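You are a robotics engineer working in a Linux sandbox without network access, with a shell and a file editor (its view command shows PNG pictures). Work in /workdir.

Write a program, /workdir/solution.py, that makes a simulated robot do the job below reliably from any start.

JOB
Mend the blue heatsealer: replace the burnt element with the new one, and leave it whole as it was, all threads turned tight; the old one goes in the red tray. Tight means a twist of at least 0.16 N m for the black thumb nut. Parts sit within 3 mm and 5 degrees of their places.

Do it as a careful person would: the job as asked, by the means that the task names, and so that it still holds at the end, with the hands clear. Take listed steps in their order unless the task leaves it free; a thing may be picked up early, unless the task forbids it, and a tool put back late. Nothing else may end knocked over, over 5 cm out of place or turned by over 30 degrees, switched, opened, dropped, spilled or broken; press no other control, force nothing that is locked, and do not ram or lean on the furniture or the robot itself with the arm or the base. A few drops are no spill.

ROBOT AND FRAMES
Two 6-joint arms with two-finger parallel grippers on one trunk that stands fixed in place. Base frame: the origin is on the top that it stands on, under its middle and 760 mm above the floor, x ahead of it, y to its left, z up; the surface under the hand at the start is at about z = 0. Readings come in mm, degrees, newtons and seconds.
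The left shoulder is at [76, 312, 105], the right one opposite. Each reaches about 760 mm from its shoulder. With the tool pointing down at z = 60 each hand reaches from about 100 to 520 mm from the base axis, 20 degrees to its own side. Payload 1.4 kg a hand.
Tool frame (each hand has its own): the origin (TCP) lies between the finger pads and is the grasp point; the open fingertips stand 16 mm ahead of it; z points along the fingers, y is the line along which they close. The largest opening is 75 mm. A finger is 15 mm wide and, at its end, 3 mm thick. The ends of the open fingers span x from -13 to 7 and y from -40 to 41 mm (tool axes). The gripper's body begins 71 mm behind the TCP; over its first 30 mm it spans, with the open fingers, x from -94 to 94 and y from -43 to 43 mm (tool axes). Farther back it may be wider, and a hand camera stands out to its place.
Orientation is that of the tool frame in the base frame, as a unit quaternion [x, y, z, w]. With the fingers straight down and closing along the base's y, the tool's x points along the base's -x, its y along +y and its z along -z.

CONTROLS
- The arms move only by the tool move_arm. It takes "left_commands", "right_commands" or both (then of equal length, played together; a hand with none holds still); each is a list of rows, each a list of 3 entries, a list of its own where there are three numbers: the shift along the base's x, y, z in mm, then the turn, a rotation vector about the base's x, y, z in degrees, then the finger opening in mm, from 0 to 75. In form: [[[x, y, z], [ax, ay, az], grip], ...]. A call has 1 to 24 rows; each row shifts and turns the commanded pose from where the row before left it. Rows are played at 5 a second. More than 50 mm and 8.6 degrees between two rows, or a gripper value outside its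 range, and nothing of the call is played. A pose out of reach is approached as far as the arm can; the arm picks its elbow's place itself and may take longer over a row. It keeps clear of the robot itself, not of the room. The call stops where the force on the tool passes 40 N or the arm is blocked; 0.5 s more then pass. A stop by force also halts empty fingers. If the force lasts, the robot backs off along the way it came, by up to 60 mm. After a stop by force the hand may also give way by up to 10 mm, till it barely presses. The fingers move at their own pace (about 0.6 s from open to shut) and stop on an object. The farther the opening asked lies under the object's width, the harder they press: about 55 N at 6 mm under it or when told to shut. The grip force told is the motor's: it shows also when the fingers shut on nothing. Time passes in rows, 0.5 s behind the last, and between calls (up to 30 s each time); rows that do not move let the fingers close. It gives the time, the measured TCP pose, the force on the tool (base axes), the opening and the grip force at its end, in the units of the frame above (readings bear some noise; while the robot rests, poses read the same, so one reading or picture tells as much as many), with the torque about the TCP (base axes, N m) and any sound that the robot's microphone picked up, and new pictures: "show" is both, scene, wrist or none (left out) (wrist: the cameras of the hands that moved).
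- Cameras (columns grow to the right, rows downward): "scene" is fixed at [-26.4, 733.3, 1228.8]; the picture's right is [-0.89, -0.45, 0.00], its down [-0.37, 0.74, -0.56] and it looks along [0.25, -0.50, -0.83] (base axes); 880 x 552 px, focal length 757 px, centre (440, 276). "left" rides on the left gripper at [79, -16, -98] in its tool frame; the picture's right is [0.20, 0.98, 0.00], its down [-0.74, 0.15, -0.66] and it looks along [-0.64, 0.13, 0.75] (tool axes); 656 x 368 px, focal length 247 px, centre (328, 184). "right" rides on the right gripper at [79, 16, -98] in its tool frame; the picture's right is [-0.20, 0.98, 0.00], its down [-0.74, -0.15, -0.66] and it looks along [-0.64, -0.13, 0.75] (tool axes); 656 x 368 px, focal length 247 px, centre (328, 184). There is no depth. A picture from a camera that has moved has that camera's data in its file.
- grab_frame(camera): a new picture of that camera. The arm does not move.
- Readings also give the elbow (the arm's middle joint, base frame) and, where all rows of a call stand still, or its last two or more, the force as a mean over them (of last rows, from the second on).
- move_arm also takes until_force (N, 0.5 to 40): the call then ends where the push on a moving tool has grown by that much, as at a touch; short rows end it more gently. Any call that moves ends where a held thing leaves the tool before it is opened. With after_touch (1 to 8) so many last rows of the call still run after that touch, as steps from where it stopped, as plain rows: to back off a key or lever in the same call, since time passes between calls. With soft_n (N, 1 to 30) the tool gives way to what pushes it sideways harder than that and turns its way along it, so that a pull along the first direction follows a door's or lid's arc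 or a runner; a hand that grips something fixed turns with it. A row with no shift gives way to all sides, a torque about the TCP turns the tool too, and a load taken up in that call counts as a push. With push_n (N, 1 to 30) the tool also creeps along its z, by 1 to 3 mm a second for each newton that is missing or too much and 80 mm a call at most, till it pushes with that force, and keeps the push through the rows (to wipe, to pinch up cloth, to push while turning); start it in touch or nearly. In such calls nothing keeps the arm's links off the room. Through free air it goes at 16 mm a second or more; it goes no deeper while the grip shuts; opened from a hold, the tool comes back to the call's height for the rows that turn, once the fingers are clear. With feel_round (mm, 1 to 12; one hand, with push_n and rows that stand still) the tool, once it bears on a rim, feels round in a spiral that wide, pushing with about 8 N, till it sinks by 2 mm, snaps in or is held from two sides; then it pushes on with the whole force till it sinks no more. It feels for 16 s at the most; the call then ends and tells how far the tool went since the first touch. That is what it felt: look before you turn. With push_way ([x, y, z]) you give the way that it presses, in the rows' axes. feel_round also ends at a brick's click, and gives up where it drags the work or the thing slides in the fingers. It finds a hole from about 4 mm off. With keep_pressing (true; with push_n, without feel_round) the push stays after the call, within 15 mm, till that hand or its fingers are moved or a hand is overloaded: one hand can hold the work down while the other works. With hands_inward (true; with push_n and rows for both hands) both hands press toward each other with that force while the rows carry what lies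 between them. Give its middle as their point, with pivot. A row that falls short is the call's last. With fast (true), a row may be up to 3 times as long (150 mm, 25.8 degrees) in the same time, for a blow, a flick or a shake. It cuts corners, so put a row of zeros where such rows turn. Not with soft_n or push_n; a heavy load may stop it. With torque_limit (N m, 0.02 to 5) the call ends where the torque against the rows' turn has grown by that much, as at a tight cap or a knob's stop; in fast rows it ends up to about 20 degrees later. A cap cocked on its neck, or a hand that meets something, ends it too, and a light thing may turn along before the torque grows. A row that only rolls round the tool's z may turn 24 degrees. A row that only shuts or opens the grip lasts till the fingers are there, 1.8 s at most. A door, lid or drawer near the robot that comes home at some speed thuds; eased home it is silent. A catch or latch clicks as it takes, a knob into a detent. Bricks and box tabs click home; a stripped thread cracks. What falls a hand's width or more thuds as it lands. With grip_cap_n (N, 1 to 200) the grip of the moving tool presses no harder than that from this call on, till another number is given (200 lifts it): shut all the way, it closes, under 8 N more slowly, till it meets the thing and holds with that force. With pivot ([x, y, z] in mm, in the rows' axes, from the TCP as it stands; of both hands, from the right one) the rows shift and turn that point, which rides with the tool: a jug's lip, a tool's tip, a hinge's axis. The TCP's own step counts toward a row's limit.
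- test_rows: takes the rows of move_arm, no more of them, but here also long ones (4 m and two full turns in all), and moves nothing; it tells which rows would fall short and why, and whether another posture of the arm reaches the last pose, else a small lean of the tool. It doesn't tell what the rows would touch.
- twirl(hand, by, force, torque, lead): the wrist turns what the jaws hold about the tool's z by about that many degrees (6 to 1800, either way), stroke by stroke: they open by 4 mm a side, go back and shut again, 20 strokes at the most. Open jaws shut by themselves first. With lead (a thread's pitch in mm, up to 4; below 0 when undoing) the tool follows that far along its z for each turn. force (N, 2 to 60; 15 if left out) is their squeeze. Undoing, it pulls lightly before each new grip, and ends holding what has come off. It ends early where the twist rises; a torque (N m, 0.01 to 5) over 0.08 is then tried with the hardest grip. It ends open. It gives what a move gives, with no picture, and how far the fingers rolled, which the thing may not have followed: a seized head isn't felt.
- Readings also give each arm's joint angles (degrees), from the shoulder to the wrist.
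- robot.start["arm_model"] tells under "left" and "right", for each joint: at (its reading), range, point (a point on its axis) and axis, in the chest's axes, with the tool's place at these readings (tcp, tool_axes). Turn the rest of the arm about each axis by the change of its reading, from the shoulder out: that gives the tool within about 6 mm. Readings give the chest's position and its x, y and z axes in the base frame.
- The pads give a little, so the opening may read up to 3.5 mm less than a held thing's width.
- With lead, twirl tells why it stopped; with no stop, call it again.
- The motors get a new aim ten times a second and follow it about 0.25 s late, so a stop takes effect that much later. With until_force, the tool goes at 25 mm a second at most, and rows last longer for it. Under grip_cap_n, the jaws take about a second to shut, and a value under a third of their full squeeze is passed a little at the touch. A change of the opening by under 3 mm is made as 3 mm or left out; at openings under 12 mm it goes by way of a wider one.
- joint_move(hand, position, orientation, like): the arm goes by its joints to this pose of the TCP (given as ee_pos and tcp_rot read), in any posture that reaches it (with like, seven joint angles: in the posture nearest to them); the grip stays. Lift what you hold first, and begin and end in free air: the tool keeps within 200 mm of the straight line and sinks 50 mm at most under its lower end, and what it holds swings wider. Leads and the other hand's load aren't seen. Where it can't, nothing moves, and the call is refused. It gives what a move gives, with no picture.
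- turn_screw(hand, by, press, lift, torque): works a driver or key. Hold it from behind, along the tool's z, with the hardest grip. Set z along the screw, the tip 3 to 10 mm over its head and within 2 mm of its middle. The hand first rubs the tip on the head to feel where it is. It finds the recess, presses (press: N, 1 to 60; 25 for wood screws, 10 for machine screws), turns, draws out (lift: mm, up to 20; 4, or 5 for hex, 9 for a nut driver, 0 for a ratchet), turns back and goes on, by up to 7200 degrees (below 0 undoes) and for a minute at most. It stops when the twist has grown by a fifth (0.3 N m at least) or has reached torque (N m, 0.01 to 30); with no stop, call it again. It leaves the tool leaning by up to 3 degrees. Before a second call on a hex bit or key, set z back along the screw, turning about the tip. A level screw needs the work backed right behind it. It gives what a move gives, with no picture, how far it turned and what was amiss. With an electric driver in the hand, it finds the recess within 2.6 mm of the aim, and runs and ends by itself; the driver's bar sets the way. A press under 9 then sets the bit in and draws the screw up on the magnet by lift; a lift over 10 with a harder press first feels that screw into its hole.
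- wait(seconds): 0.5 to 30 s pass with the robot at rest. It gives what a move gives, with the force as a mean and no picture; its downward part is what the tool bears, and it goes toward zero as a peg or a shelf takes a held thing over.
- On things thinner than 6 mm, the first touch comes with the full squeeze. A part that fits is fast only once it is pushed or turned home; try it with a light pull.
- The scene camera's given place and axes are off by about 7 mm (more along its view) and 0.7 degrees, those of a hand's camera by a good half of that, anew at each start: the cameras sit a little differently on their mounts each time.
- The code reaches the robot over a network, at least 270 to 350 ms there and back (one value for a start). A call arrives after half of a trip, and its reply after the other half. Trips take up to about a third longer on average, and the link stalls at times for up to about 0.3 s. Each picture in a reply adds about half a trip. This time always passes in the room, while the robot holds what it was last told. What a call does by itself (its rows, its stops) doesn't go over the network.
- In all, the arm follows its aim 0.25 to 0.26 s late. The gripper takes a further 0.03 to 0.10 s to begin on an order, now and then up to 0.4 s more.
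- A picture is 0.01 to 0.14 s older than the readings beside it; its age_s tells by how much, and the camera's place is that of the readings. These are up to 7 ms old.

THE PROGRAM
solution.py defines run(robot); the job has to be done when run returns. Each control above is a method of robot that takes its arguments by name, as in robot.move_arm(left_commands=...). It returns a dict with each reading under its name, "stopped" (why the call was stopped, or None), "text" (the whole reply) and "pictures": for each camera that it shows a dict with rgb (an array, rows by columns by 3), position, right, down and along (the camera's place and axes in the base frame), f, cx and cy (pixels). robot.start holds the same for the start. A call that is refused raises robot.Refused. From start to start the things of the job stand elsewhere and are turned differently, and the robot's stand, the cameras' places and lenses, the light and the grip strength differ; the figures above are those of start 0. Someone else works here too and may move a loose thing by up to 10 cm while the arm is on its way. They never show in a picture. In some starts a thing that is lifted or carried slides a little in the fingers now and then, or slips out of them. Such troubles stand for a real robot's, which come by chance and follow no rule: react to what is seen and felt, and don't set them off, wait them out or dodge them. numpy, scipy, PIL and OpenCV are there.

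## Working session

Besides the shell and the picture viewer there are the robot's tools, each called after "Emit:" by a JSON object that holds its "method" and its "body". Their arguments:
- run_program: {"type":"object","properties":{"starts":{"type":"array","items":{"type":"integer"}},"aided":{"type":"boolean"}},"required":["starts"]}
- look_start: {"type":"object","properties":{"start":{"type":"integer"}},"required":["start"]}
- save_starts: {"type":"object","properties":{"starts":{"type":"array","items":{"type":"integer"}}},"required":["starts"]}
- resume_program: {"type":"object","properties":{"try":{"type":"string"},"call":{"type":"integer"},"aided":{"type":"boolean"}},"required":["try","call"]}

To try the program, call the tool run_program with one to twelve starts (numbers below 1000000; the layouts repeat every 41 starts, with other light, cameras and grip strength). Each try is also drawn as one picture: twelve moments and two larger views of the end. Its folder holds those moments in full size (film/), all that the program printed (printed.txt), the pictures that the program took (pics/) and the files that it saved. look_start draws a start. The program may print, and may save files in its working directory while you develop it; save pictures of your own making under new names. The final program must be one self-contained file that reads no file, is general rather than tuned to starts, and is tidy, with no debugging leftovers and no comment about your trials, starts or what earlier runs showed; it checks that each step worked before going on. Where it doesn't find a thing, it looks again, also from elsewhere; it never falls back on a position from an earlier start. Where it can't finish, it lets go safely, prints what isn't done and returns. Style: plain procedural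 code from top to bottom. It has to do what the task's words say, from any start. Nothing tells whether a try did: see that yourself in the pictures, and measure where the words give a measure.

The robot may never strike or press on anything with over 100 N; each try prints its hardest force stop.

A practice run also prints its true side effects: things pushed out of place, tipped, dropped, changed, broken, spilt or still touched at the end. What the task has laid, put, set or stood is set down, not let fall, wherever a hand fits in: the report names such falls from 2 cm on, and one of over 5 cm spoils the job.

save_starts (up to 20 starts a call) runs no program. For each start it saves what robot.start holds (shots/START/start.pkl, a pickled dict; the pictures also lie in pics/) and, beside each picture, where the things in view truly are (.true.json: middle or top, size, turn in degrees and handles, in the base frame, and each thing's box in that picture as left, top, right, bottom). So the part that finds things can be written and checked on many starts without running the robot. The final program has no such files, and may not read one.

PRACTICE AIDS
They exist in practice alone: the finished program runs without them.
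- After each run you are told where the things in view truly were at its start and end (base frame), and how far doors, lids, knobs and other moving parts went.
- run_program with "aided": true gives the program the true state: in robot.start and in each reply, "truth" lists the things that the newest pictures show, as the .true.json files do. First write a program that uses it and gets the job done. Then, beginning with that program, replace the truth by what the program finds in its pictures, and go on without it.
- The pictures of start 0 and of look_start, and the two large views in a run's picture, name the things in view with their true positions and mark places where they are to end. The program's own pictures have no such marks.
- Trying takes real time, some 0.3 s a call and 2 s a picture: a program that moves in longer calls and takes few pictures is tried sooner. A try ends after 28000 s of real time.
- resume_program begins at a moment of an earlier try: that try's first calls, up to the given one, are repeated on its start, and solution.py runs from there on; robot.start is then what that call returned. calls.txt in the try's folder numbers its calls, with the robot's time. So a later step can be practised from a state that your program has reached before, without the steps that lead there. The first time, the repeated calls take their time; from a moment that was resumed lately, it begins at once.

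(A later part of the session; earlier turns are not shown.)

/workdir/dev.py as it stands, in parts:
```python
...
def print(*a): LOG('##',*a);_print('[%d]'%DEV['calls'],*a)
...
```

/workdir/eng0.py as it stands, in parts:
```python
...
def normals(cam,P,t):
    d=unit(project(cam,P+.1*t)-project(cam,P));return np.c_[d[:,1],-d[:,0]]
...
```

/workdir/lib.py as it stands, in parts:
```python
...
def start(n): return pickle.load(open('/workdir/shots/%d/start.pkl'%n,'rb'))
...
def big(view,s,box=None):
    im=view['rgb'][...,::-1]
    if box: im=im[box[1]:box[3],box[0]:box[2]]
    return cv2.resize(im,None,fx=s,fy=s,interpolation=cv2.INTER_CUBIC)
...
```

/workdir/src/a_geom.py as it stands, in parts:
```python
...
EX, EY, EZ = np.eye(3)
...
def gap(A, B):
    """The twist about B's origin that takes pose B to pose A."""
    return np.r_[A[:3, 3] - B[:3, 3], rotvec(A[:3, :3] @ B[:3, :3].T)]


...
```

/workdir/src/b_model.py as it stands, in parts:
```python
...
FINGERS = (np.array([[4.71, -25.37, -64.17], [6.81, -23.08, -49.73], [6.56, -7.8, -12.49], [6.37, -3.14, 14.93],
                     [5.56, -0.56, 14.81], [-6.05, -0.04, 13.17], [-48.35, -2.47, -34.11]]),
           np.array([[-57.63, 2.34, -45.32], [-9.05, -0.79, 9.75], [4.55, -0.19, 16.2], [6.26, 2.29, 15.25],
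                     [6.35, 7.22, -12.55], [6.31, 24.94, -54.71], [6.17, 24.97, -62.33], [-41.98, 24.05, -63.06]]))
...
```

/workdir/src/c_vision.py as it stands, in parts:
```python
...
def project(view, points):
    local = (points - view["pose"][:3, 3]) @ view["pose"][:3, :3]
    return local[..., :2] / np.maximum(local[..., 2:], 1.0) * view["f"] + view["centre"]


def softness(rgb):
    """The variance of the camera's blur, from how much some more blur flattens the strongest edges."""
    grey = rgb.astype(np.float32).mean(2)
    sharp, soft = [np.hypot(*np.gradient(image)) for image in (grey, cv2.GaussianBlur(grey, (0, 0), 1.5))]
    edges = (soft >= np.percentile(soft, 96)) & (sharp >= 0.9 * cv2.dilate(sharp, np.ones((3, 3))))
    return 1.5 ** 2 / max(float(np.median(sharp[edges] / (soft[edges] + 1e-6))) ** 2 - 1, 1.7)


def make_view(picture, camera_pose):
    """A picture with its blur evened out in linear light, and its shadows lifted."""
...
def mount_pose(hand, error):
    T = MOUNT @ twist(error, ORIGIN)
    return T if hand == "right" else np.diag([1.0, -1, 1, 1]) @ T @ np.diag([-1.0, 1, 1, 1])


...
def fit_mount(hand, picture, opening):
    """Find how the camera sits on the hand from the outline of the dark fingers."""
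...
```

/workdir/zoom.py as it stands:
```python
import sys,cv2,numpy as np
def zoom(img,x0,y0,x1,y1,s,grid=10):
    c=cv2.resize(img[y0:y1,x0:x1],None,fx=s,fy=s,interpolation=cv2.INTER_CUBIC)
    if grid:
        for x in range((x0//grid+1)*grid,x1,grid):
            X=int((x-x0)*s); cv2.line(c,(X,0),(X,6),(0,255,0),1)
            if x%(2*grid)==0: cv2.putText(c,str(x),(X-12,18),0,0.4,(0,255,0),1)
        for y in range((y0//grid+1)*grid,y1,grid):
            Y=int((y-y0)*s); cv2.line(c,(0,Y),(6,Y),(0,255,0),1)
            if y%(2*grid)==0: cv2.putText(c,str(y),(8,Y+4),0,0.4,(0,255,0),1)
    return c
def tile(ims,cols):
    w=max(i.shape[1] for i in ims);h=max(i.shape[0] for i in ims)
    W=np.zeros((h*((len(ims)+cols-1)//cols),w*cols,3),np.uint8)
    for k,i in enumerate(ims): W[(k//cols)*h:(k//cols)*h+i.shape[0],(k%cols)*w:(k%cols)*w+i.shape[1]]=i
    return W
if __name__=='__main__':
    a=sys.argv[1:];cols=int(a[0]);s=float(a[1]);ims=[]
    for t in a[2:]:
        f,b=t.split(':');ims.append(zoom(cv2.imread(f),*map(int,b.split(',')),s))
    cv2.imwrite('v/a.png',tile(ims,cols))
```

```bash
cd /workdir && cat src/g_nut.py src/h_job.py dev.py main.py lib.py vd.py ed.py build.sh
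```

```text
# ---------------------------------------------------------------- turning the nuts

NUT_PITCH, NUT_OPEN, NUT_SHUT = 10.0, 34.0, 14.0
THREAD_LEAD, THREAD_TURNS, TIGHT_READING = 0.8, 6.0, 0.34


def nut_hand(base, heading):
    """The hand's pose round a nut whose underside is at base."""
    return hand_pose(base + EZ * GRIPS["end nut"][1], heading, NUT_PITCH)


def stroke_span(arm, base):
    """The widest span of headings through which the hand can turn a nut, up to half a turn."""
    headings = bearing(arm, base) + np.arange(-110, 111, 10)
    spans, run = [], []
    for heading in headings:
        roomy = usable(arm, [raised(nut_hand(base, heading), up) for up in (5, 32)], NUT_OPEN, SEATS, (3, 11))
        run = run + [heading] if roomy else []
        spans += [(run[-19:][0], heading)] if run else []
    low, high = max(spans, key=lambda span: span[1] - span[0] - abs(sum(span) / 2 - headings[11]) / 100, default=(0, 0))
    if high - low < 40:
        raise Trouble("the %s hand has no room to turn the nut" % arm["hand"])
    return low, high


def swing(arm, base, start, end, grip, step=20.0, hop=0.0, **options):
    """Set the grip, then swing the hand about the nut's axis from one heading to the other."""
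    headings = np.linspace(start, end, int(np.ceil(abs(end - start) / step)) + 1)[1:-1]
    fast = step > 8
    if fast:
        headings = np.r_[headings, end - np.sign(end - start) * min(5, abs(end - start) / 2)]
    tools = [nut_hand(base + hop * EZ, heading) for heading in headings] + [nut_hand(base, end)]
    commands = lead(arm, [arm["q"]] + [reach(arm, T) for T in tools], arm["command"], 45, 25 if fast else 8.2)
    return send(arm, [arm["command"]] * int(grip != arm["grip"]) + commands, grip, fast=fast, **options)


def go_round_nut(arm, name, clockwise):
    """Bring the open fingers round a nut on its stud, ready for a stroke. Gives the span of the strokes."""
    base = seat_of(name)[:3, 3]
    low, high = stroke_span(arm, base)
    headings = [(low + high) / 2] + ([low, high] if clockwise else [high, low])
    above = base + 27 * EZ
    travel(arm, nut_hand(above + 15 * EZ, headings[0]), grip=NUT_OPEN)
    if not confirm(sight(arm), name) or not seated(name):
        raise Trouble("the %s is not on its stud" % name)
    for start, end in zip(headings, headings[1:]):
        swing(arm, above, start, end, NUT_OPEN, 12)
        sight(arm)
    go(arm, nut_hand(base + EZ * THREAD_LEAD * world["turns"].get(name, 0), headings[-1]), pace=12)
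    sight(arm)
    if name in world["fitted"]:
        world["fitted"].remove(name)
    return low, high


def grip_nut(arm, name, base, heading):
    settle(arm, nut_hand(base, heading), 1.6, 1.5)
    note(name, flat(*base))


def check_nut_grip(arm, name):
    if abs(arm["opening"] - GRIPS[name][0]) > 3:
        raise Trouble("the fingers lost the %s" % name)


def undo_nut(arm, name):
    """Unscrew a nut until a light pull lifts it, and hold it above its stud."""
    low, high = go_round_nut(arm, name, clockwise=False)
    for _ in range(int(10 * 360 / (high - low))):
        turns = world["turns"].get(name, 0)
        base = seat_of(name)[:3, 3] + EZ * THREAD_LEAD * min(turns, THREAD_TURNS)
        grip_nut(arm, name, base, low)
        swing(arm, base, low, high, NUT_SHUT)
        check_nut_grip(arm, name)
        world["turns"][name] = turns = turns + (high - low) / 360
        if turns > THREAD_TURNS:
            before = true_pose(arm)[2, 3]
            go(arm, raised(nut_hand(base, high), 6.5), free=False)
            if true_pose(arm)[2, 3] > before + 3:
                world["turns"][name] = THREAD_TURNS
                hold(arm, name, inv(nut_hand(ORIGIN, 0)))
                go(arm, raised(nut_hand(base, high), 18), pace=8)
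                return sight(arm)
            go(arm, nut_hand(base, high), free=False)
        swing(arm, base + 0.5 * EZ, high, low, NUT_OPEN, hop=5)
    raise Trouble("the %s does not come off" % name)


def do_up_nut(arm, name):
    """Screw a nut down in long strokes until it resists, then in short steps until it is tight."""
    low, high = go_round_nut(arm, name, clockwise=True)
    seat, heading, turned, careful, torques = seat_of(name)[:3, 3], high, 0.0, 0, [0.0]
    while np.mean(torques[-2:]) < TIGHT_READING:
        if turned > THREAD_TURNS + 3:
            world["jammed"].add(name)
            raise Trouble("the %s does not get tight" % name)
        turns = world["turns"][name]
        base = seat + EZ * THREAD_LEAD * turns
        if heading < low + 4:
            swing(arm, base + 0.5 * EZ, heading, high, NUT_OPEN, hop=5)
            heading, torques = high, [0.0]
        if arm["grip"] == NUT_OPEN:
            grip_nut(arm, name, base, heading)
        base = base - EZ * (3 if turned < 1.5 else 1)
        if careful:
            end = heading - 4
            swing(arm, base, heading, end, NUT_SHUT, 4)
            torques.append(abs(arm["torque"][2]))
            careful = max(careful - 1, int(torques[-1] > 0.13))
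        elif swing(arm, base, heading, low, NUT_SHUT, 20 if turns > 1 else 7, torque_limit=0.2)["stopped"]:
            end, careful = heading + wrap(yaw_of(true_pose(arm)) + 180 - heading), 8
        else:
            end = low
        check_nut_grip(arm, name)
        turned, world["turns"][name] = turned + (heading - end) / 360, max(turns - (heading - end) / 360, 0)
        heading = end
    swing(arm, seat, heading, heading + 3, NUT_SHUT, 4)
    set_grip(arm, NUT_OPEN)
    go(arm, nut_hand(seat + 27 * EZ, heading + 3), pace=12)
    view = sight(arm)
    note(name, flat(*seat + 2 * EZ))
    if not check_part(view, name, 1.5) or abs(world["poses"][name][2, 3] - seat[2]) > 2.2:
        world["jammed"].add(name)
        raise Trouble("the %s has stuck before it was down" % name)
    note(name, flat(*seat))
    world["fitted"].append(name)
    return np.mean(torques[-2:])


# ---------------------------------------------------------------- the job

def get_bearings(arm):
    """Find how the camera sits on the hand, and learn the arm's error from several views of the sealer."""
    if not arm["seen"]:
        mount, share = fit_mount(arm["hand"], world["robot"].start["pictures"][arm["hand"]], world["robot"].start[arm["hand"] + "_opening"])
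        arm["mount"] = mount if share > 0.5 else arm["mount"]
    seen = 0
    for turn, x in ((0, -40), (-35, 0), (35, -60), (0, 60), (-60, -100), (60, 0)):
        side = 1 if arm["hand"] == "right" else -1
        if seen < 3 and go_to_see(arm, apply(world["poses"]["sealer"], [side * x, 0, DECK]), side * turn):
            seen += sight(arm)["sealer"]
    if seen < 2:
        raise Trouble("the %s hand does not see the sealer" % arm["hand"])


def find_sealer(arm):
    picture = world["robot"].start["pictures"]["scene"]
    axes = Rotation.from_matrix(np.array([picture["right"], picture["down"], picture["along"]]).T)
    middle = np.array([380.0, 0, 0])
    T = search_sealer(make_view(picture, pose(picture["position"], axes.as_matrix())), middle, 280)
    for heading in (35, 55, 15, 75):
        if T is None:
            go(arm, raised(true_pose(arm), 190 - true_pose(arm)[2, 3]))
            go(arm, hand_pose((260, -200, 210), heading, 22))
            T = search_sealer(look(arm), middle, 280)
    if T is None:
        raise Trouble("the sealer is nowhere to be seen")
    place_sealer(T)


def survey(arm, _):
    if "sealer" not in world["poses"]:
        find_sealer(arm)
    get_bearings(arm)
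    for name in ("new element", "tray"):
        if name not in world["poses"]:
            world["near"][name] = pose(arm["foot"] + (260, 130, 0))
            find(arm, name)
    T = world["poses"]["new element"]
    if T[2, 3] > REST_TOP / 2:
        world["fixtures"].append(("rest", flat(*T[:2, 3], 0, yaw_of(T)), box(100, 13, 0, REST_TOP)))


def lift_off(arm, name):
    """Take a part from the sealer, or from wherever it has got to."""
    if name in NUTS and name in world["poses"] and seated(name):
        return undo_nut(arm, name)
    grip = approach(arm, name)
    if name in NUTS and seated(name):
        return undo_nut(arm, name)
    take(arm, name, grip)


def take_off(arm, name):
    if not arm["seen"]:
        get_bearings(arm)
    if name not in world["poses"]:
        approach(arm, name)
    T = world["poses"][name]
    if T[2, 3] > 4 or tilt_of(T) > 5 or free_round(name, T) < 15:
        lift_off(arm, name)
        set_down(arm, parking_place)


def in_tray(name):
    ends = apply(inv(world["poses"]["tray"]) @ world["poses"][name], SHAPES[name]["skin"])
    return (np.abs(ends[:, :2]) < (122, 39)).all() and ends[:, 2].max() < 22


def discard(arm, name):
    if "tray" not in world["poses"]:
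        find(arm, "tray")
    lift_off(arm, name)
    set_down(arm, place_in_tray)
    if not in_tray(name):
        raise Trouble("the %s is not in the tray" % name)


def put_on(arm, name):
    seat = seat_of(name)
    if name in NUTS:
        seat = flat(*seat[:3, 3], np.mean(stroke_span(arm, seat[:3, 3])))
    if name == "cover":
        element = inv(seat) @ world["poses"]["new element"]
        seat = seat @ flat(0, element[1, 3], 0, yaw_of(element))
    grip = approach(arm, name, seat)
    if not seated(name):
        take(arm, name, grip)
        if not can_grip(arm, name, seat @ inv(arm["hold"])):
            raise Trouble("the %s has to be gripped anew" % name)
        carry(arm, raised(seat, ENTRIES[name][1] + 6))
        ease_in(arm, seat)
        release(arm)
        if not seated(name):
            raise Trouble("the %s does not sit right" % name)
    if name not in NUTS:
        T = world["poses"][name]
        note(name, flat(*T[:2, 3], seat[2, 3], yaw_of(T)))
        world["fitted"].append(name)


def screw_on(arm, name):
    if name in world["jammed"]:
        take_off(arm, name)
        world["jammed"].remove(name)
    put_on(arm, name)
    print("the %s is tight at a reading of %.2f N m" % (name, do_up_nut(arm, name)))


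def let_go(arm):
    """Lower the held part on to whatever is under it and open the fingers."""
    name = arm["held"]
    for _ in range(3):
        room = room_at(apply(world["poses"][name], SHAPES[name]["skin"]), [name]).min()
        go(arm, raised(true_pose(arm), -max(room, 0)), pace=4, free=False)
    world["fallen"].add(name)
    release(arm)


def withdraw(arm):
    """Set down what the hand holds, open it and lift it clear."""
    if arm["held"]:
        try:
            return set_down(arm, parking_place)
        except Trouble as trouble:
            print("trouble:", trouble)
    if arm["held"]:
        let_go(arm)
    elif room_at(true_pose(arm)[None, :3, 3])[0] < 45:
        set_grip(arm, max(min(arm["opening"] + 10, 75), arm["grip"]))
        go(arm, raised(true_pose(arm), 30), pace=12)


def rest(arm, _=None):
    heading = 55 if arm["hand"] == "left" else -25
    travel(arm, hand_pose(arm["foot"] * (1, 1, 0) + rot(EZ * heading) @ (260, 0, 150), heading, 10))


def persist(step, arm, name):
    """Do a step, and begin it anew when it goes wrong. Tells whether it was done."""
    for attempt in range(8):
        try:
            if attempt:
                withdraw(world["arms"][world["busy"] or arm["hand"]])
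            if world["busy"] not in (None, arm["hand"]):
                rest(world["arms"][world["busy"]])
            world["busy"] = arm["hand"]
            step(arm, name)
            return True
        except (Trouble, world["robot"].Refused) as trouble:
            print("trouble:", trouble)
    return False


STEPS = (("find the sealer, the new element and the tray", survey, "right", None),
         ("take the end nut off", take_off, "right", "end nut"),
         ("take the hinge nut off", take_off, "left", "hinge nut"),
         ("take the frame off", take_off, "right", "frame"),
         ("take the cover off", take_off, "right", "cover"),
         ("put the burnt element in the tray", discard, "right", "burnt element"),
         ("fit the new element", put_on, "right", "new element"),
         ("fit the cover", put_on, "right", "cover"),
         ("fit the frame", put_on, "right", "frame"),
         ("screw the end nut on", screw_on, "right", "end nut"),
         ("screw the hinge nut on", screw_on, "left", "hinge nut"),
         ("take the hands away", rest, "left", None))


def run(robot):
    set_up(robot)
    for index, (_, step, hand, name) in enumerate(STEPS):
        if not persist(step, world["arms"][hand], name):
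            print("not done:", "; ".join(words for words, *_ in STEPS[index:]))
            return
    print("the sealer is mended")


# ======== development only
import pickle, time, os, traceback
np.set_printoptions(suppress=True, precision=2, linewidth=170)
DEV={'n':0,'calls':0,'last':{'time':0},'log':open('log.txt','w',buffering=1),'truth':{}}
CAP=1700
_print=print
def LOG(*a): _print('[%d|%.0f]'%(DEV['calls'],DEV['last'].get('time',0)),*a,file=DEV['log'])
def print(*a): LOG('##',*a);_print('[%d]'%DEV['calls'],*a)
TN={'frame':'clamp frame','cover':'brown element cover','burnt element':'burnt element','new element':'element','end nut':'black thumb nut','hinge nut':'black thumb nut','tray':'red tray','sealer':'blue heatsealer'}
def xt(name): return [(t['centre'],t['yaw'],t.get('tilt')) for t in DEV['last'].get('truth',[]) if t['name']==TN[name]]
def rel(T): g=inv(world['poses']['sealer'])@T;return '(%.1f %.1f %.1f|%.1f %.1f %.1f)'%(*g[:3,3],*Rotation.from_matrix(g[:3,:3]).as_euler('xyz',degrees=True))
_look=look
def look(arm):
    v=_look(arm);DEV['n']+=1;v['n']=DEV['n']
    os.makedirs('looks',exist_ok=True)
    pickle.dump(dict(png=cv2.imencode('.png',v['rgb'])[1],pose=v['pose'],f=v['f'],hand=arm['hand'],mount=arm['mount'],opening=arm['opening'],q=arm['q'],play=arm['play'],read=chain(arm,arm['q'])[0],
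       poses=dict(world['poses']),near=dict(world['near']),fixtures=list(world['fixtures']),fallen=set(world['fallen']),fitted=list(world['fitted']),held=arm['held'],hold=arm['hold'],call=DEV['calls'],truth=DEV['last'].get('truth')),open('looks/%03d.pkl'%v['n'],'wb'))
    for t in DEV['last'].get('truth',[]):
        if t['name'] in('red tray','blue heatsealer','element'):
            o=DEV['truth'].get(t['name'])
            if o is not None and np.abs(np.subtract(o,t['centre'])).max()>1.5 and arm['held']!='new element': LOG('   TRUTH moved',t['name'],o,t['centre'],t['yaw'])
            DEV['truth'][t['name']]=t['centre']
    return v
class Counter:
    def __init__(s,robot): s.r=robot;s.start=robot.start;s.Refused=robot.Refused
    def __getattr__(s,k):
        f=getattr(s.r,k)
        def g(*a,**kw):
            assert DEV['last'].get('time',0)<CAP,'time cap'
            DEV['calls']+=1;r=f(*a,**kw);DEV['last']=r
            x=[l for l in r['text'].split('\n') if not l.startswith(('left_','right_','time:','chest ','left joints','right joints')) and l.strip() and 'pictur' not in l]
            if x and k=='move_arm': LOG('   <%s>'%(' | '.join(x)[:300]))
            return r
        return g
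def checkpoint(name):
    LOG('== checkpoint',name,'call',DEV['calls'],'look',DEV['n'])
    pickle.dump(({k:v for k,v in world.items() if k!='robot'},{k:DEV[k] for k in('n','calls')}),open('ck_%s.pkl'%name,'wb'))
def restore(robot,fn):
    w,d=pickle.load(open(fn,'rb'));world.clear();world.update(w,robot=robot);world.setdefault('jammed',set());DEV.update(d)
def wrapf(name,after,before=None):
    f=globals()[name]
    def g(*a,**k):
        c=DEV['calls'];t=time.process_time();b=before(*a,**k) if before else None
        r=f(*a,**k);m=after(r,b,*a,**k)
        if m: LOG(m+(' {%d calls}'%(DEV['calls']-c) if DEV['calls']>c else '')+(' {%.0fs cpu}'%(time.process_time()-t) if time.process_time()-t>3 else ''))
        return r
    globals()[name]=g
wrapf('match_sealer',lambda r,b,view,tool,spread:'  look %d sealer sp %.1f %s %.2f n%d'%(view.get('n',0),spread[:3].max(),r['twist'].round(1),r['share'],r['count']))
wrapf('search_sealer',lambda r,b,*a:'  search_sealer %s'%(None if r is None else (r[:3,3].round(),round(yaw_of(r),1)),))
wrapf('fit_part',lambda r,b,*a,**k:DEV.update(fp=r))
def fp(): return '%.2f n%d'%(DEV['fp']['share'],DEV['fp']['count'])
wrapf('sight_held',lambda r,b,arm,view:'    held %s %s %s slid %s %s'%(arm['held'],fp(),rel(world['poses'][arm['held']]),gap(inv(b)@arm['hold'],np.eye(4)).round(1),xt(arm['held'])),lambda arm,view:arm['hold'])
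wrapf('check_part',lambda r,b,view,name,*a:'    check %s %s %s %s %s'%(name,r,fp(),rel(DEV['fp']['pose']),xt(name)))
wrapf('search_part',lambda r,b,view,name,*a:'    SEARCH %s %s %s'%(name,rel(world['poses'][name]) if r else None,xt(name)))
wrapf('plan',lambda r,b,arm,goal:'  plan %d'%len(r) if len(r)>1 else None)
wrapf('carry',lambda r,b,arm,goal:'  carried to %s at %s'%(rel(goal),rel(true_pose(arm)@arm['hold'])))
wrapf('choose_grip',lambda r,b,arm,name,goal:'  grip %s x %.0f pitch %.0f at %s'%(name,r[0,3],180-tilt_of(r),rel(world['poses'][name])))
wrapf('take',lambda r,b,arm,name,grip:'  took %s opening %.1f'%(name,arm['opening']))
wrapf('creep',lambda r,b,arm,T,*a:'      creep %s want %s got %s F %s'%(r,ends_off(arm['held'],T).round(1).ravel(),ends_off(arm['held'],true_pose(arm)@arm['hold']).round(1).ravel(),arm['force']))
wrapf('sink',lambda r,b,arm,seat,s,e:'  sink %s %s'%(e,r))
wrapf('stroke_span',lambda r,b,*a:'  span %.0f %.0f'%r)
wrapf('swing',lambda r,b,arm,base,s,e,grip,*a,**k:'      swing %.0f>%.0f %s %s F %s M %.2f o %.1f'%(s,e,'shut' if grip<20 else 'open',gap(true_pose(arm),nut_hand(base,e))[[0,1,2,5]].round(1),arm['force'],arm['torque'][2],arm['opening']))
_persist=persist
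def persist(step,arm,name):
    i=[k for k,s in enumerate(STEPS) if s[1] is step and s[3]==name][0]
    checkpoint(str(i));LOG('=====',STEPS[i][0]);return _persist(step,arm,name)
_run=run
def run(robot):
    robot=Counter(robot)
    try:
        if RESUME:
            restore(robot,'/workdir/runs/%s/ck_%d.pkl'%RESUME)
        else: set_up(robot)
        for index,(_,step,hand,name) in enumerate(STEPS):
            if index<(RESUME[1] if RESUME else 0) or index>LAST: continue
            if not persist(step,world['arms'][hand],name): print('NOT DONE',index);break
        else: print('ALL DONE')
        checkpoint('end')
    except Exception: print(traceback.format_exc())
RESUME=None;LAST=99
import glob,pickle,json,os,sys
for _f in sorted(glob.glob('/workdir/src/*.py')): exec(compile(open(_f).read(),_f,'exec'))
np.set_printoptions(suppress=True, precision=2, linewidth=170)
from zoom import zoom,tile
def start(n): return pickle.load(open('/workdir/shots/%d/start.pkl'%n,'rb'))
def true_things(n): return json.load(open(glob.glob('/workdir/shots/%d/pics/*scene.true.json'%n)[0]))['things']
def sealer_of(n):
    c=[t for t in true_things(n) if t['name']=='blue heatsealer'][0]['centre'];return flat(c[0]+6,c[1]-116,0,90)
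def cam_pose(p): return pose(p['position'],Rotation.from_matrix(np.array([p['right'],p['down'],p['along']]).T).as_matrix())
def load_look(fn):
    d=pickle.load(open(fn,'rb'));rgb=cv2.imdecode(d['png'],1)
    v=make_view(dict(rgb=rgb,f=d['f'],cx=328,cy=184),d['pose']);v['mask']=finger_mask(d['hand'],v,d['mount'],d['opening']);v['d']=d
    return v
def wire(img,view,T,lo,hi,s=1,col=(0,255,0),off=(0,0)):
    import itertools
    C=np.array(list(itertools.product(*zip(lo,hi))),float)
    for i in range(8):
        for j in range(i):
            if bin(i^j).count('1')==1:
                P=apply(T,np.linspace(C[i],C[j],12));ok=(P-view['pose'][:3,3])@view['pose'][:3,2]>10
                u=((project(view,P[ok])+.5-off)*s*8).astype(np.int32)
                if len(u)>1: cv2.polylines(img,[u],False,col,1,cv2.LINE_AA,3)
def dots(img,view,items,others=(),s=1,off=(0,0)):
    for k,it in enumerate(items):
        P,n,_=visible_edges(view,[it],[i for i in items if i is not it]+list(others))
        for p in project(view,P): cv2.circle(img,tuple(((p+.5-off)*s).astype(int)),1,[(0,255,0),(0,0,255),(255,255,0),(255,0,255)][k%4],-1)
def big(view,s,box=None):
    im=view['rgb'][...,::-1]
    if box: im=im[box[1]:box[3],box[0]:box[2]]
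    return cv2.resize(im,None,fx=s,fy=s,interpolation=cv2.INTER_CUBIC)
ALL=['sealer','burnt element','cover','frame','end nut','hinge nut']
def items_at(S,names=ALL): return [(SHAPES[n],S@SEATS.get(n,np.eye(4))) for n in names]
def load_ck(run,name):
    w,d=pickle.load(open(glob.glob('/workdir/runs/%s*'%run)[0]+'/ck_%s.pkl'%name,'rb'));world.clear();world.update(w);return world
def at_look(run,ck,n):
    load_ck(run,ck);v=load_look(glob.glob('/workdir/runs/%s*'%run)[0]+'/looks/%03d.pkl'%n);d=v['d']
    world.update(poses=dict(d['poses']),near=dict(d['near']),fixtures=list(d['fixtures']),fallen=set(d['fallen']),fitted=list(d['fitted']))
    arm=world['arms'][d['hand']];arm.update(q=d['q'],play=d['play'],opening=d['opening'],held=d['held'],hold=d['hold']);return arm,v
def rel(T): g=inv(world['poses']['sealer'])@T;return '(%.1f %.1f %.1f|%.1f %.1f %.1f)'%(*g[:3,3],*Rotation.from_matrix(g[:3,:3]).as_euler('xyz',degrees=True))
from lib import *
# usage: vd.py run cols scale n...  : looks with the model drawn in
run=sys.argv[1];cols=int(sys.argv[2]);s=float(sys.argv[3]);ims=[]
for n in sys.argv[4:]:
    v=load_look(glob.glob('runs/%s*'%run)[0]+'/looks/%03d.pkl'%int(n));im=big(v,s).copy();d=v['d']
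    its=[(SHAPES[k],T) for k,T in d['poses'].items()]
    try: dots(im,v,its,s=s)
    except Exception as e: print(e)
    cv2.putText(im,n,(5,20),0,.7,(0,255,0),2);ims.append(im)
cv2.imwrite('v/a.png',tile(ims,cols))
import re
def sub(fn,a,b,count=1):
    fn='/workdir/'+(fn if fn in('dev.py','lib.py') else 'src/'+fn);s=open(fn).read()
    assert s.count(a)>=1,('missing',fn,a[:60])
    assert count!=1 or s.count(a)==1,('many',fn,a[:60])
    open(fn,'w').write(s.replace(a,b))
def setf(fn,name,text):
    """replace top-level function"""
    fn='/workdir/src/'+fn;s=open(fn).read()
    m=re.search(r'^def %s\(.*?(?=^\S|\Z)'%name,s[:],re.S|re.M) if False else None
    i=s.index('\ndef %s('%name)+1
    m=re.search(r'\n\n\n(?=\S)|\n*\Z',s[i:]);j=i+m.start()
    open(fn,'w').write(s[:i]+text.strip('\n')+s[j:] if text else s[:i]+s[i+m.end():])
cat src/*.py dev.py main.py > solution.py
```

```bash
cd /workdir && ls shots | tr '\n' ' '; cat > t14.py <<'E'
from lib import *
import lib
def old_profiles(image, u, normals, reach):
    steps = np.arange(-reach - 1, reach + 1.01, 0.5)
    along, total = np.c_[-normals[:, 1], normals[:, 0]], 0
    for k in (-1, 0, 1):
        at = (u[:, None] + steps[:, None] * normals[:, None] + k * along[:, None]).astype(np.float32)
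        total = total + cv2.remap(image, at[..., 0], at[..., 1], cv2.INTER_LINEAR, borderMode=cv2.BORDER_REPLICATE)
    light=total/3
    return light[:, 2:] - light[:, :-2], steps[2:-2]
newp=lib.profiles
for n in sorted(map(int,os.listdir('shots'))):
    s=start(n);o=[]
    for h in('right','left'):
        for P in(newp,old_profiles):
            lib.profiles=P
            M,sh=fit_mount(h,s['pictures'][h],s[h+'_opening'])
            g=gap(M,mount_pose(h,np.zeros(6)))
            o.append('%s %.2f'%(g[:3].round(1),sh))
        o.append('s%.1f |'%softness(s['pictures'][h]['rgb']))
    print(n,*o)
E
python t14.py
```

```text
0 1 10 11 12 13 14 15 16 17 18 19 2 20 21 22 23 24 25 26 27 28 29 3 30 31 32 33 34 35 36 37 38 39 4 5 6 7 8 9 0 [-2.9 -3.2 -0.7] 0.93 [-3.  -3.4  0.3] 0.93 s1.1 | [-0.3  0.5 -4.5] 0.99 [-0.7  0.7 -3.7] 0.90 s0.9 |
1 [ 0.9  0.4 -5.1] 0.98 [ 0.9  0.7 -5. ] 0.99 s0.4 | [-1.1 -3.9 -2.5] 1.00 [-1.  -4.1 -2.5] 0.96 s0.8 |
2 [ 2.6  4.3 -3.7] 0.89 [ 2.7  4.3 -3.2] 0.95 s0.3 | [ 2.4  2.6 -2.9] 0.99 [ 2.5  1.9 -3.2] 0.90 s0.9 |
3 [ 4.3  0.8 -3.9] 0.95 [ 4.5  0.8 -3.9] 0.98 s0.3 | [-3.4  1.2  2.3] 0.99 [-3.7  1.4  2.8] 0.90 s0.6 |
4 [0.5 0.5 0.6] 0.95 [0.5 0.6 1.1] 0.95 s0.5 | [ 4.3 -1.7 -6.5] 0.92 [ 4.1 -2.7 -6.8] 0.87 s0.5 |
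5 [ 9.4  1.  -1.8] 0.98 [ 9.4  1.6 -1.8] 0.98 s0.3 | [ 3.2  4.6 -1.9] 0.99 [ 3.3  4.3 -2.1] 0.95 s0.9 |
6 [-3.7 -2.6  0.2] 0.93 [-3.7 -2.4  0.7] 0.97 s0.5 | [0.7 3.9 2. ] 0.79 [0.8 3.6 2.2] 0.77 s0.4 |
7 [ 2.5 -0.7 -2.2] 0.95 [ 2.3 -0.5 -1.7] 0.92 s1.0 | [ 5.3  0.5 -3.9] 1.00 [ 5.3  0.4 -3.9] 0.99 s0.3 |
8 [-4.  -0.7  2.1] 0.96 [-3.9 -0.6  2. ] 0.97 s0.4 | [-5.   0.   2.6] 1.00 [-5.  -0.1  2.5] 0.99 s0.4 |
9 [1.7 1.9 4.9] 0.99 [1.7 2.2 4.8] 0.98 s0.6 | [-1.1  1.4  1.4] 0.95 [-1.5  1.2  2.3] 0.90 s0.9 |
10 [-2.  -2.3  1.7] 0.97 [-1.9 -2.2  1.6] 0.98 s0.4 | [ 1.  -2.8  2.3] 0.99 [ 1.1 -2.9  2.4] 0.98 s0.4 |
11 [ 0.7 -0.1 -2. ] 0.93 [ 0.8  0.1 -2.1] 0.92 s0.8 | [-4.9  4.4  2.8] 0.95 [-5.3  4.6  3.7] 0.91 s0.7 |
12 [ 3.2  1.3 -1.3] 0.92 [ 3.1  1.3 -0.7] 0.98 s0.3 | [ 3.3  1.2 -2.5] 0.99 [ 3.3  1.1 -2.5] 0.98 s0.6 |
13 [ 2.8 -2.3 -1.8] 0.93 [ 3.  -2.1 -1.8] 0.95 s0.5 | [-7.1 -0.3 12.5] 0.81 [-6.9 -0.2 12.5] 0.80 s0.3 |
14 [-8.8  3.6  3.9] 0.92 [-8.7  3.3  4.3] 0.95 s0.8 | [ 0.6  1.7 -1.5] 0.95 [ 0.4  1.4 -0.8] 0.95 s0.7 |
15 [-1.9 -0.9  3.1] 0.93 [-1.9 -0.7  3.2] 0.98 s0.5 | [ 4.3 -2.4 -2.9] 1.00 [ 4.4 -2.8 -3. ] 0.98 s0.5 |
16 [-4.9 -3.2  7.9] 0.92 [-4.7 -3.6  7.9] 0.92 s1.2 | [ 4.8 -1.  -4.9] 0.89 [ 4.7 -2.1 -5.1] 0.81 s1.0 |
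17 [-4.6  4.4 -2.5] 0.93 [-4.6  4.3 -2.2] 0.95 s0.6 | [-1.5 -0.   1.6] 0.99 [-1.4 -0.4  1.3] 0.89 s0.9 |
18 [ 1.  -0.8  6.7] 0.95 [ 0.9 -0.3  7. ] 0.99 s0.4 | [ 2.3 -1.6  0.7] 0.44 [ 3.2 -1.4  0.3] 0.43 s0.3 |
19 [ 0.6 -2.  -0.8] 0.90 [ 0.6 -1.8 -0.8] 0.98 s0.4 | [-1.2 -1.8  0.5] 0.95 [-1.3 -1.9  1.2] 0.96 s0.6 |
20 [ 0.4  0.2 -2.7] 0.93 [ 0.4  0.1 -2.5] 0.97 s0.6 | [ 4.4 -1.4 -1.4] 1.00 [ 4.5 -1.5 -1.5] 0.99 s0.3 |
21 [-3.3 -1.3 -2.2] 0.95 [-3.2 -1.4 -2.4] 0.99 s0.4 | [ 4.4 -2.7 -1.5] 0.99 [ 4.4 -3.2 -1.8] 0.96 s0.5 |
22 [ 4.3  0.1 -5.4] 0.96 [ 4.4  0.3 -5.4] 0.94 s0.5 | [-2.9 -0.8 -3.8] 0.65 [-3.  -1.1 -2.8] 0.63 s0.4 |
23 [-4.4 -1.2  5.6] 0.90 [-4.3 -1.3  5.6] 0.92 s0.3 | [ 3.8  0.7 -3.3] 1.00 [ 3.9  0.1 -3.5] 0.95 s0.5 |
24 [ 8.2  0.  -3. ] 1.00 [ 8.3  0.2 -3.1] 1.00 s0.4 | [ 3.1  2.9 -1.7] 0.81 [ 3.2  2.2 -1.5] 0.75 s0.6 |
25 [-1.2 -1.5  4.8] 0.99 [-1.1 -1.5  4.7] 0.98 s0.5 | [ 1.3 -1.8 -8.8] 0.80 [ 0.9 -2.3 -7.8] 0.79 s0.5 |
26 [1.  1.7 3.6] 0.94 [1.1 1.8 3.7] 0.98 s0.5 | [ 4.4 -1.7 -2.1] 0.99 [ 4.5 -2.  -2.2] 0.96 s0.6 |
27 [-0.8 -1.5  2.7] 0.95 [-0.8 -1.2  3.2] 0.99 s0.6 | [ 2.8 -0.1 -1.3] 0.53 [ 4.   0.3 -1.9] 0.54 s0.6 |
28 [-2.1 -2.1  4.4] 0.96 [-2.1 -1.9  4.4] 0.95 s0.5 | [3.8 4.3 1.6] 0.99 [3.9 4.  1.4] 0.96 s0.5 |
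29 [ 2.4 -0.6 -0.7] 0.99 [ 2.5 -0.5 -0.8] 0.98 s0.4 | [ 3.5 -3.1 -8. ] 0.64 [ 3.3 -3.6 -7.2] 0.62 s0.3 |
30 [ 4.6  1.2 -2. ] 0.96 [ 4.4  1.4 -1.4] 0.95 s0.6 | [-2.4  4.2  0.4] 0.84 [-2.3  3.9  0.2] 0.82 s0.6 |
31 [ 0.2  6.3 -6.7] 0.94 [ 0.   6.  -5.5] 0.93 s1.0 | [ 4.4 -3.6 -5.2] 0.99 [ 4.5 -3.6 -5.3] 0.99 s0.3 |
32 [-2.  -3.1 -3.3] 0.96 [-1.9 -3.2 -3.3] 0.93 s1.2 | [-0.5  2.6  1.2] 0.99 [-0.4  2.6  1.1] 0.99 s0.3 |
33 [ 2.7 -0.  -3.6] 0.95 [ 3.  -0.3 -3.7] 0.92 s1.1 | [-2.3  2.7 -1.6] 0.88 [-2.2  2.4 -1.7] 0.84 s0.5 |
34 [ 6.9  0.1 -7.3] 0.99 [ 6.9  0.3 -7.3] 0.97 s0.5 | [ 0.6 -1.2  2.2] 0.95 [ 0.5 -1.4  2.6] 1.00 s0.3 |
35 [-1.2 -0.5 -6.1] 0.93 [-1.4 -0.7 -5.2] 0.93 s0.7 | [-2.3  2.6  2.7] 0.99 [-2.1  2.5  2.6] 0.96 s0.6 |
36 [-2.2  3.3 -3.2] 0.94 [-2.3  3.5 -2.8] 0.97 s0.4 | [ 0.4  3.3 -0.7] 0.36 [ 1.4  3.8 -1.2] 0.37 s0.5 |
37 [ 4.1 -1.6 -8.9] 0.92 [ 4.1 -1.3 -8.8] 0.93 s0.5 | [1.8 0.6 4.3] 1.00 [2.  0.8 4.1] 0.96 s0.6 |
38 [-9.4  4.1 10.8] 0.96 [-9.3  4.2 10.7] 0.96 s0.5 | [ 3.   0.5 -8.5] 0.99 [ 2.6  0.7 -7.2] 0.90 s1.0 |
39 [-6.5  0.1  2.9] 0.90 [-6.4  0.2  2.9] 0.96 s0.9 | [-1.6 -1.3  3.3] 0.95 [-1.8 -1.3  3.7] 0.98 s0.3 |
```

```bash
cd /workdir && cat > t15.py <<'E'
from lib import *
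ims=[]
for n in (18,22,36,13):
    s=start(n);h='left';p=s['pictures'][h]
    M,sh=fit_mount(h,p,s[h+'_opening'])
    v=make_view(p,M);im=big(v,1.3).copy()
    for f,sg in zip(FINGERS,(-1,1)):
        P=(f+sg*EY*s[h+'_opening']/2)*(1,-1,1)
        cv2.polylines(im,[((project(v,P)+.5)*1.3).astype(np.int32)],False,(0,255,0),1)
    cv2.putText(im,'%d %.2f'%(n,sh),(5,20),0,.7,(0,255,0),2);ims.append(im)
cv2.imwrite('v/a.png',tile(ims,2))
E
python t15.py
```

```text
(no output)
```

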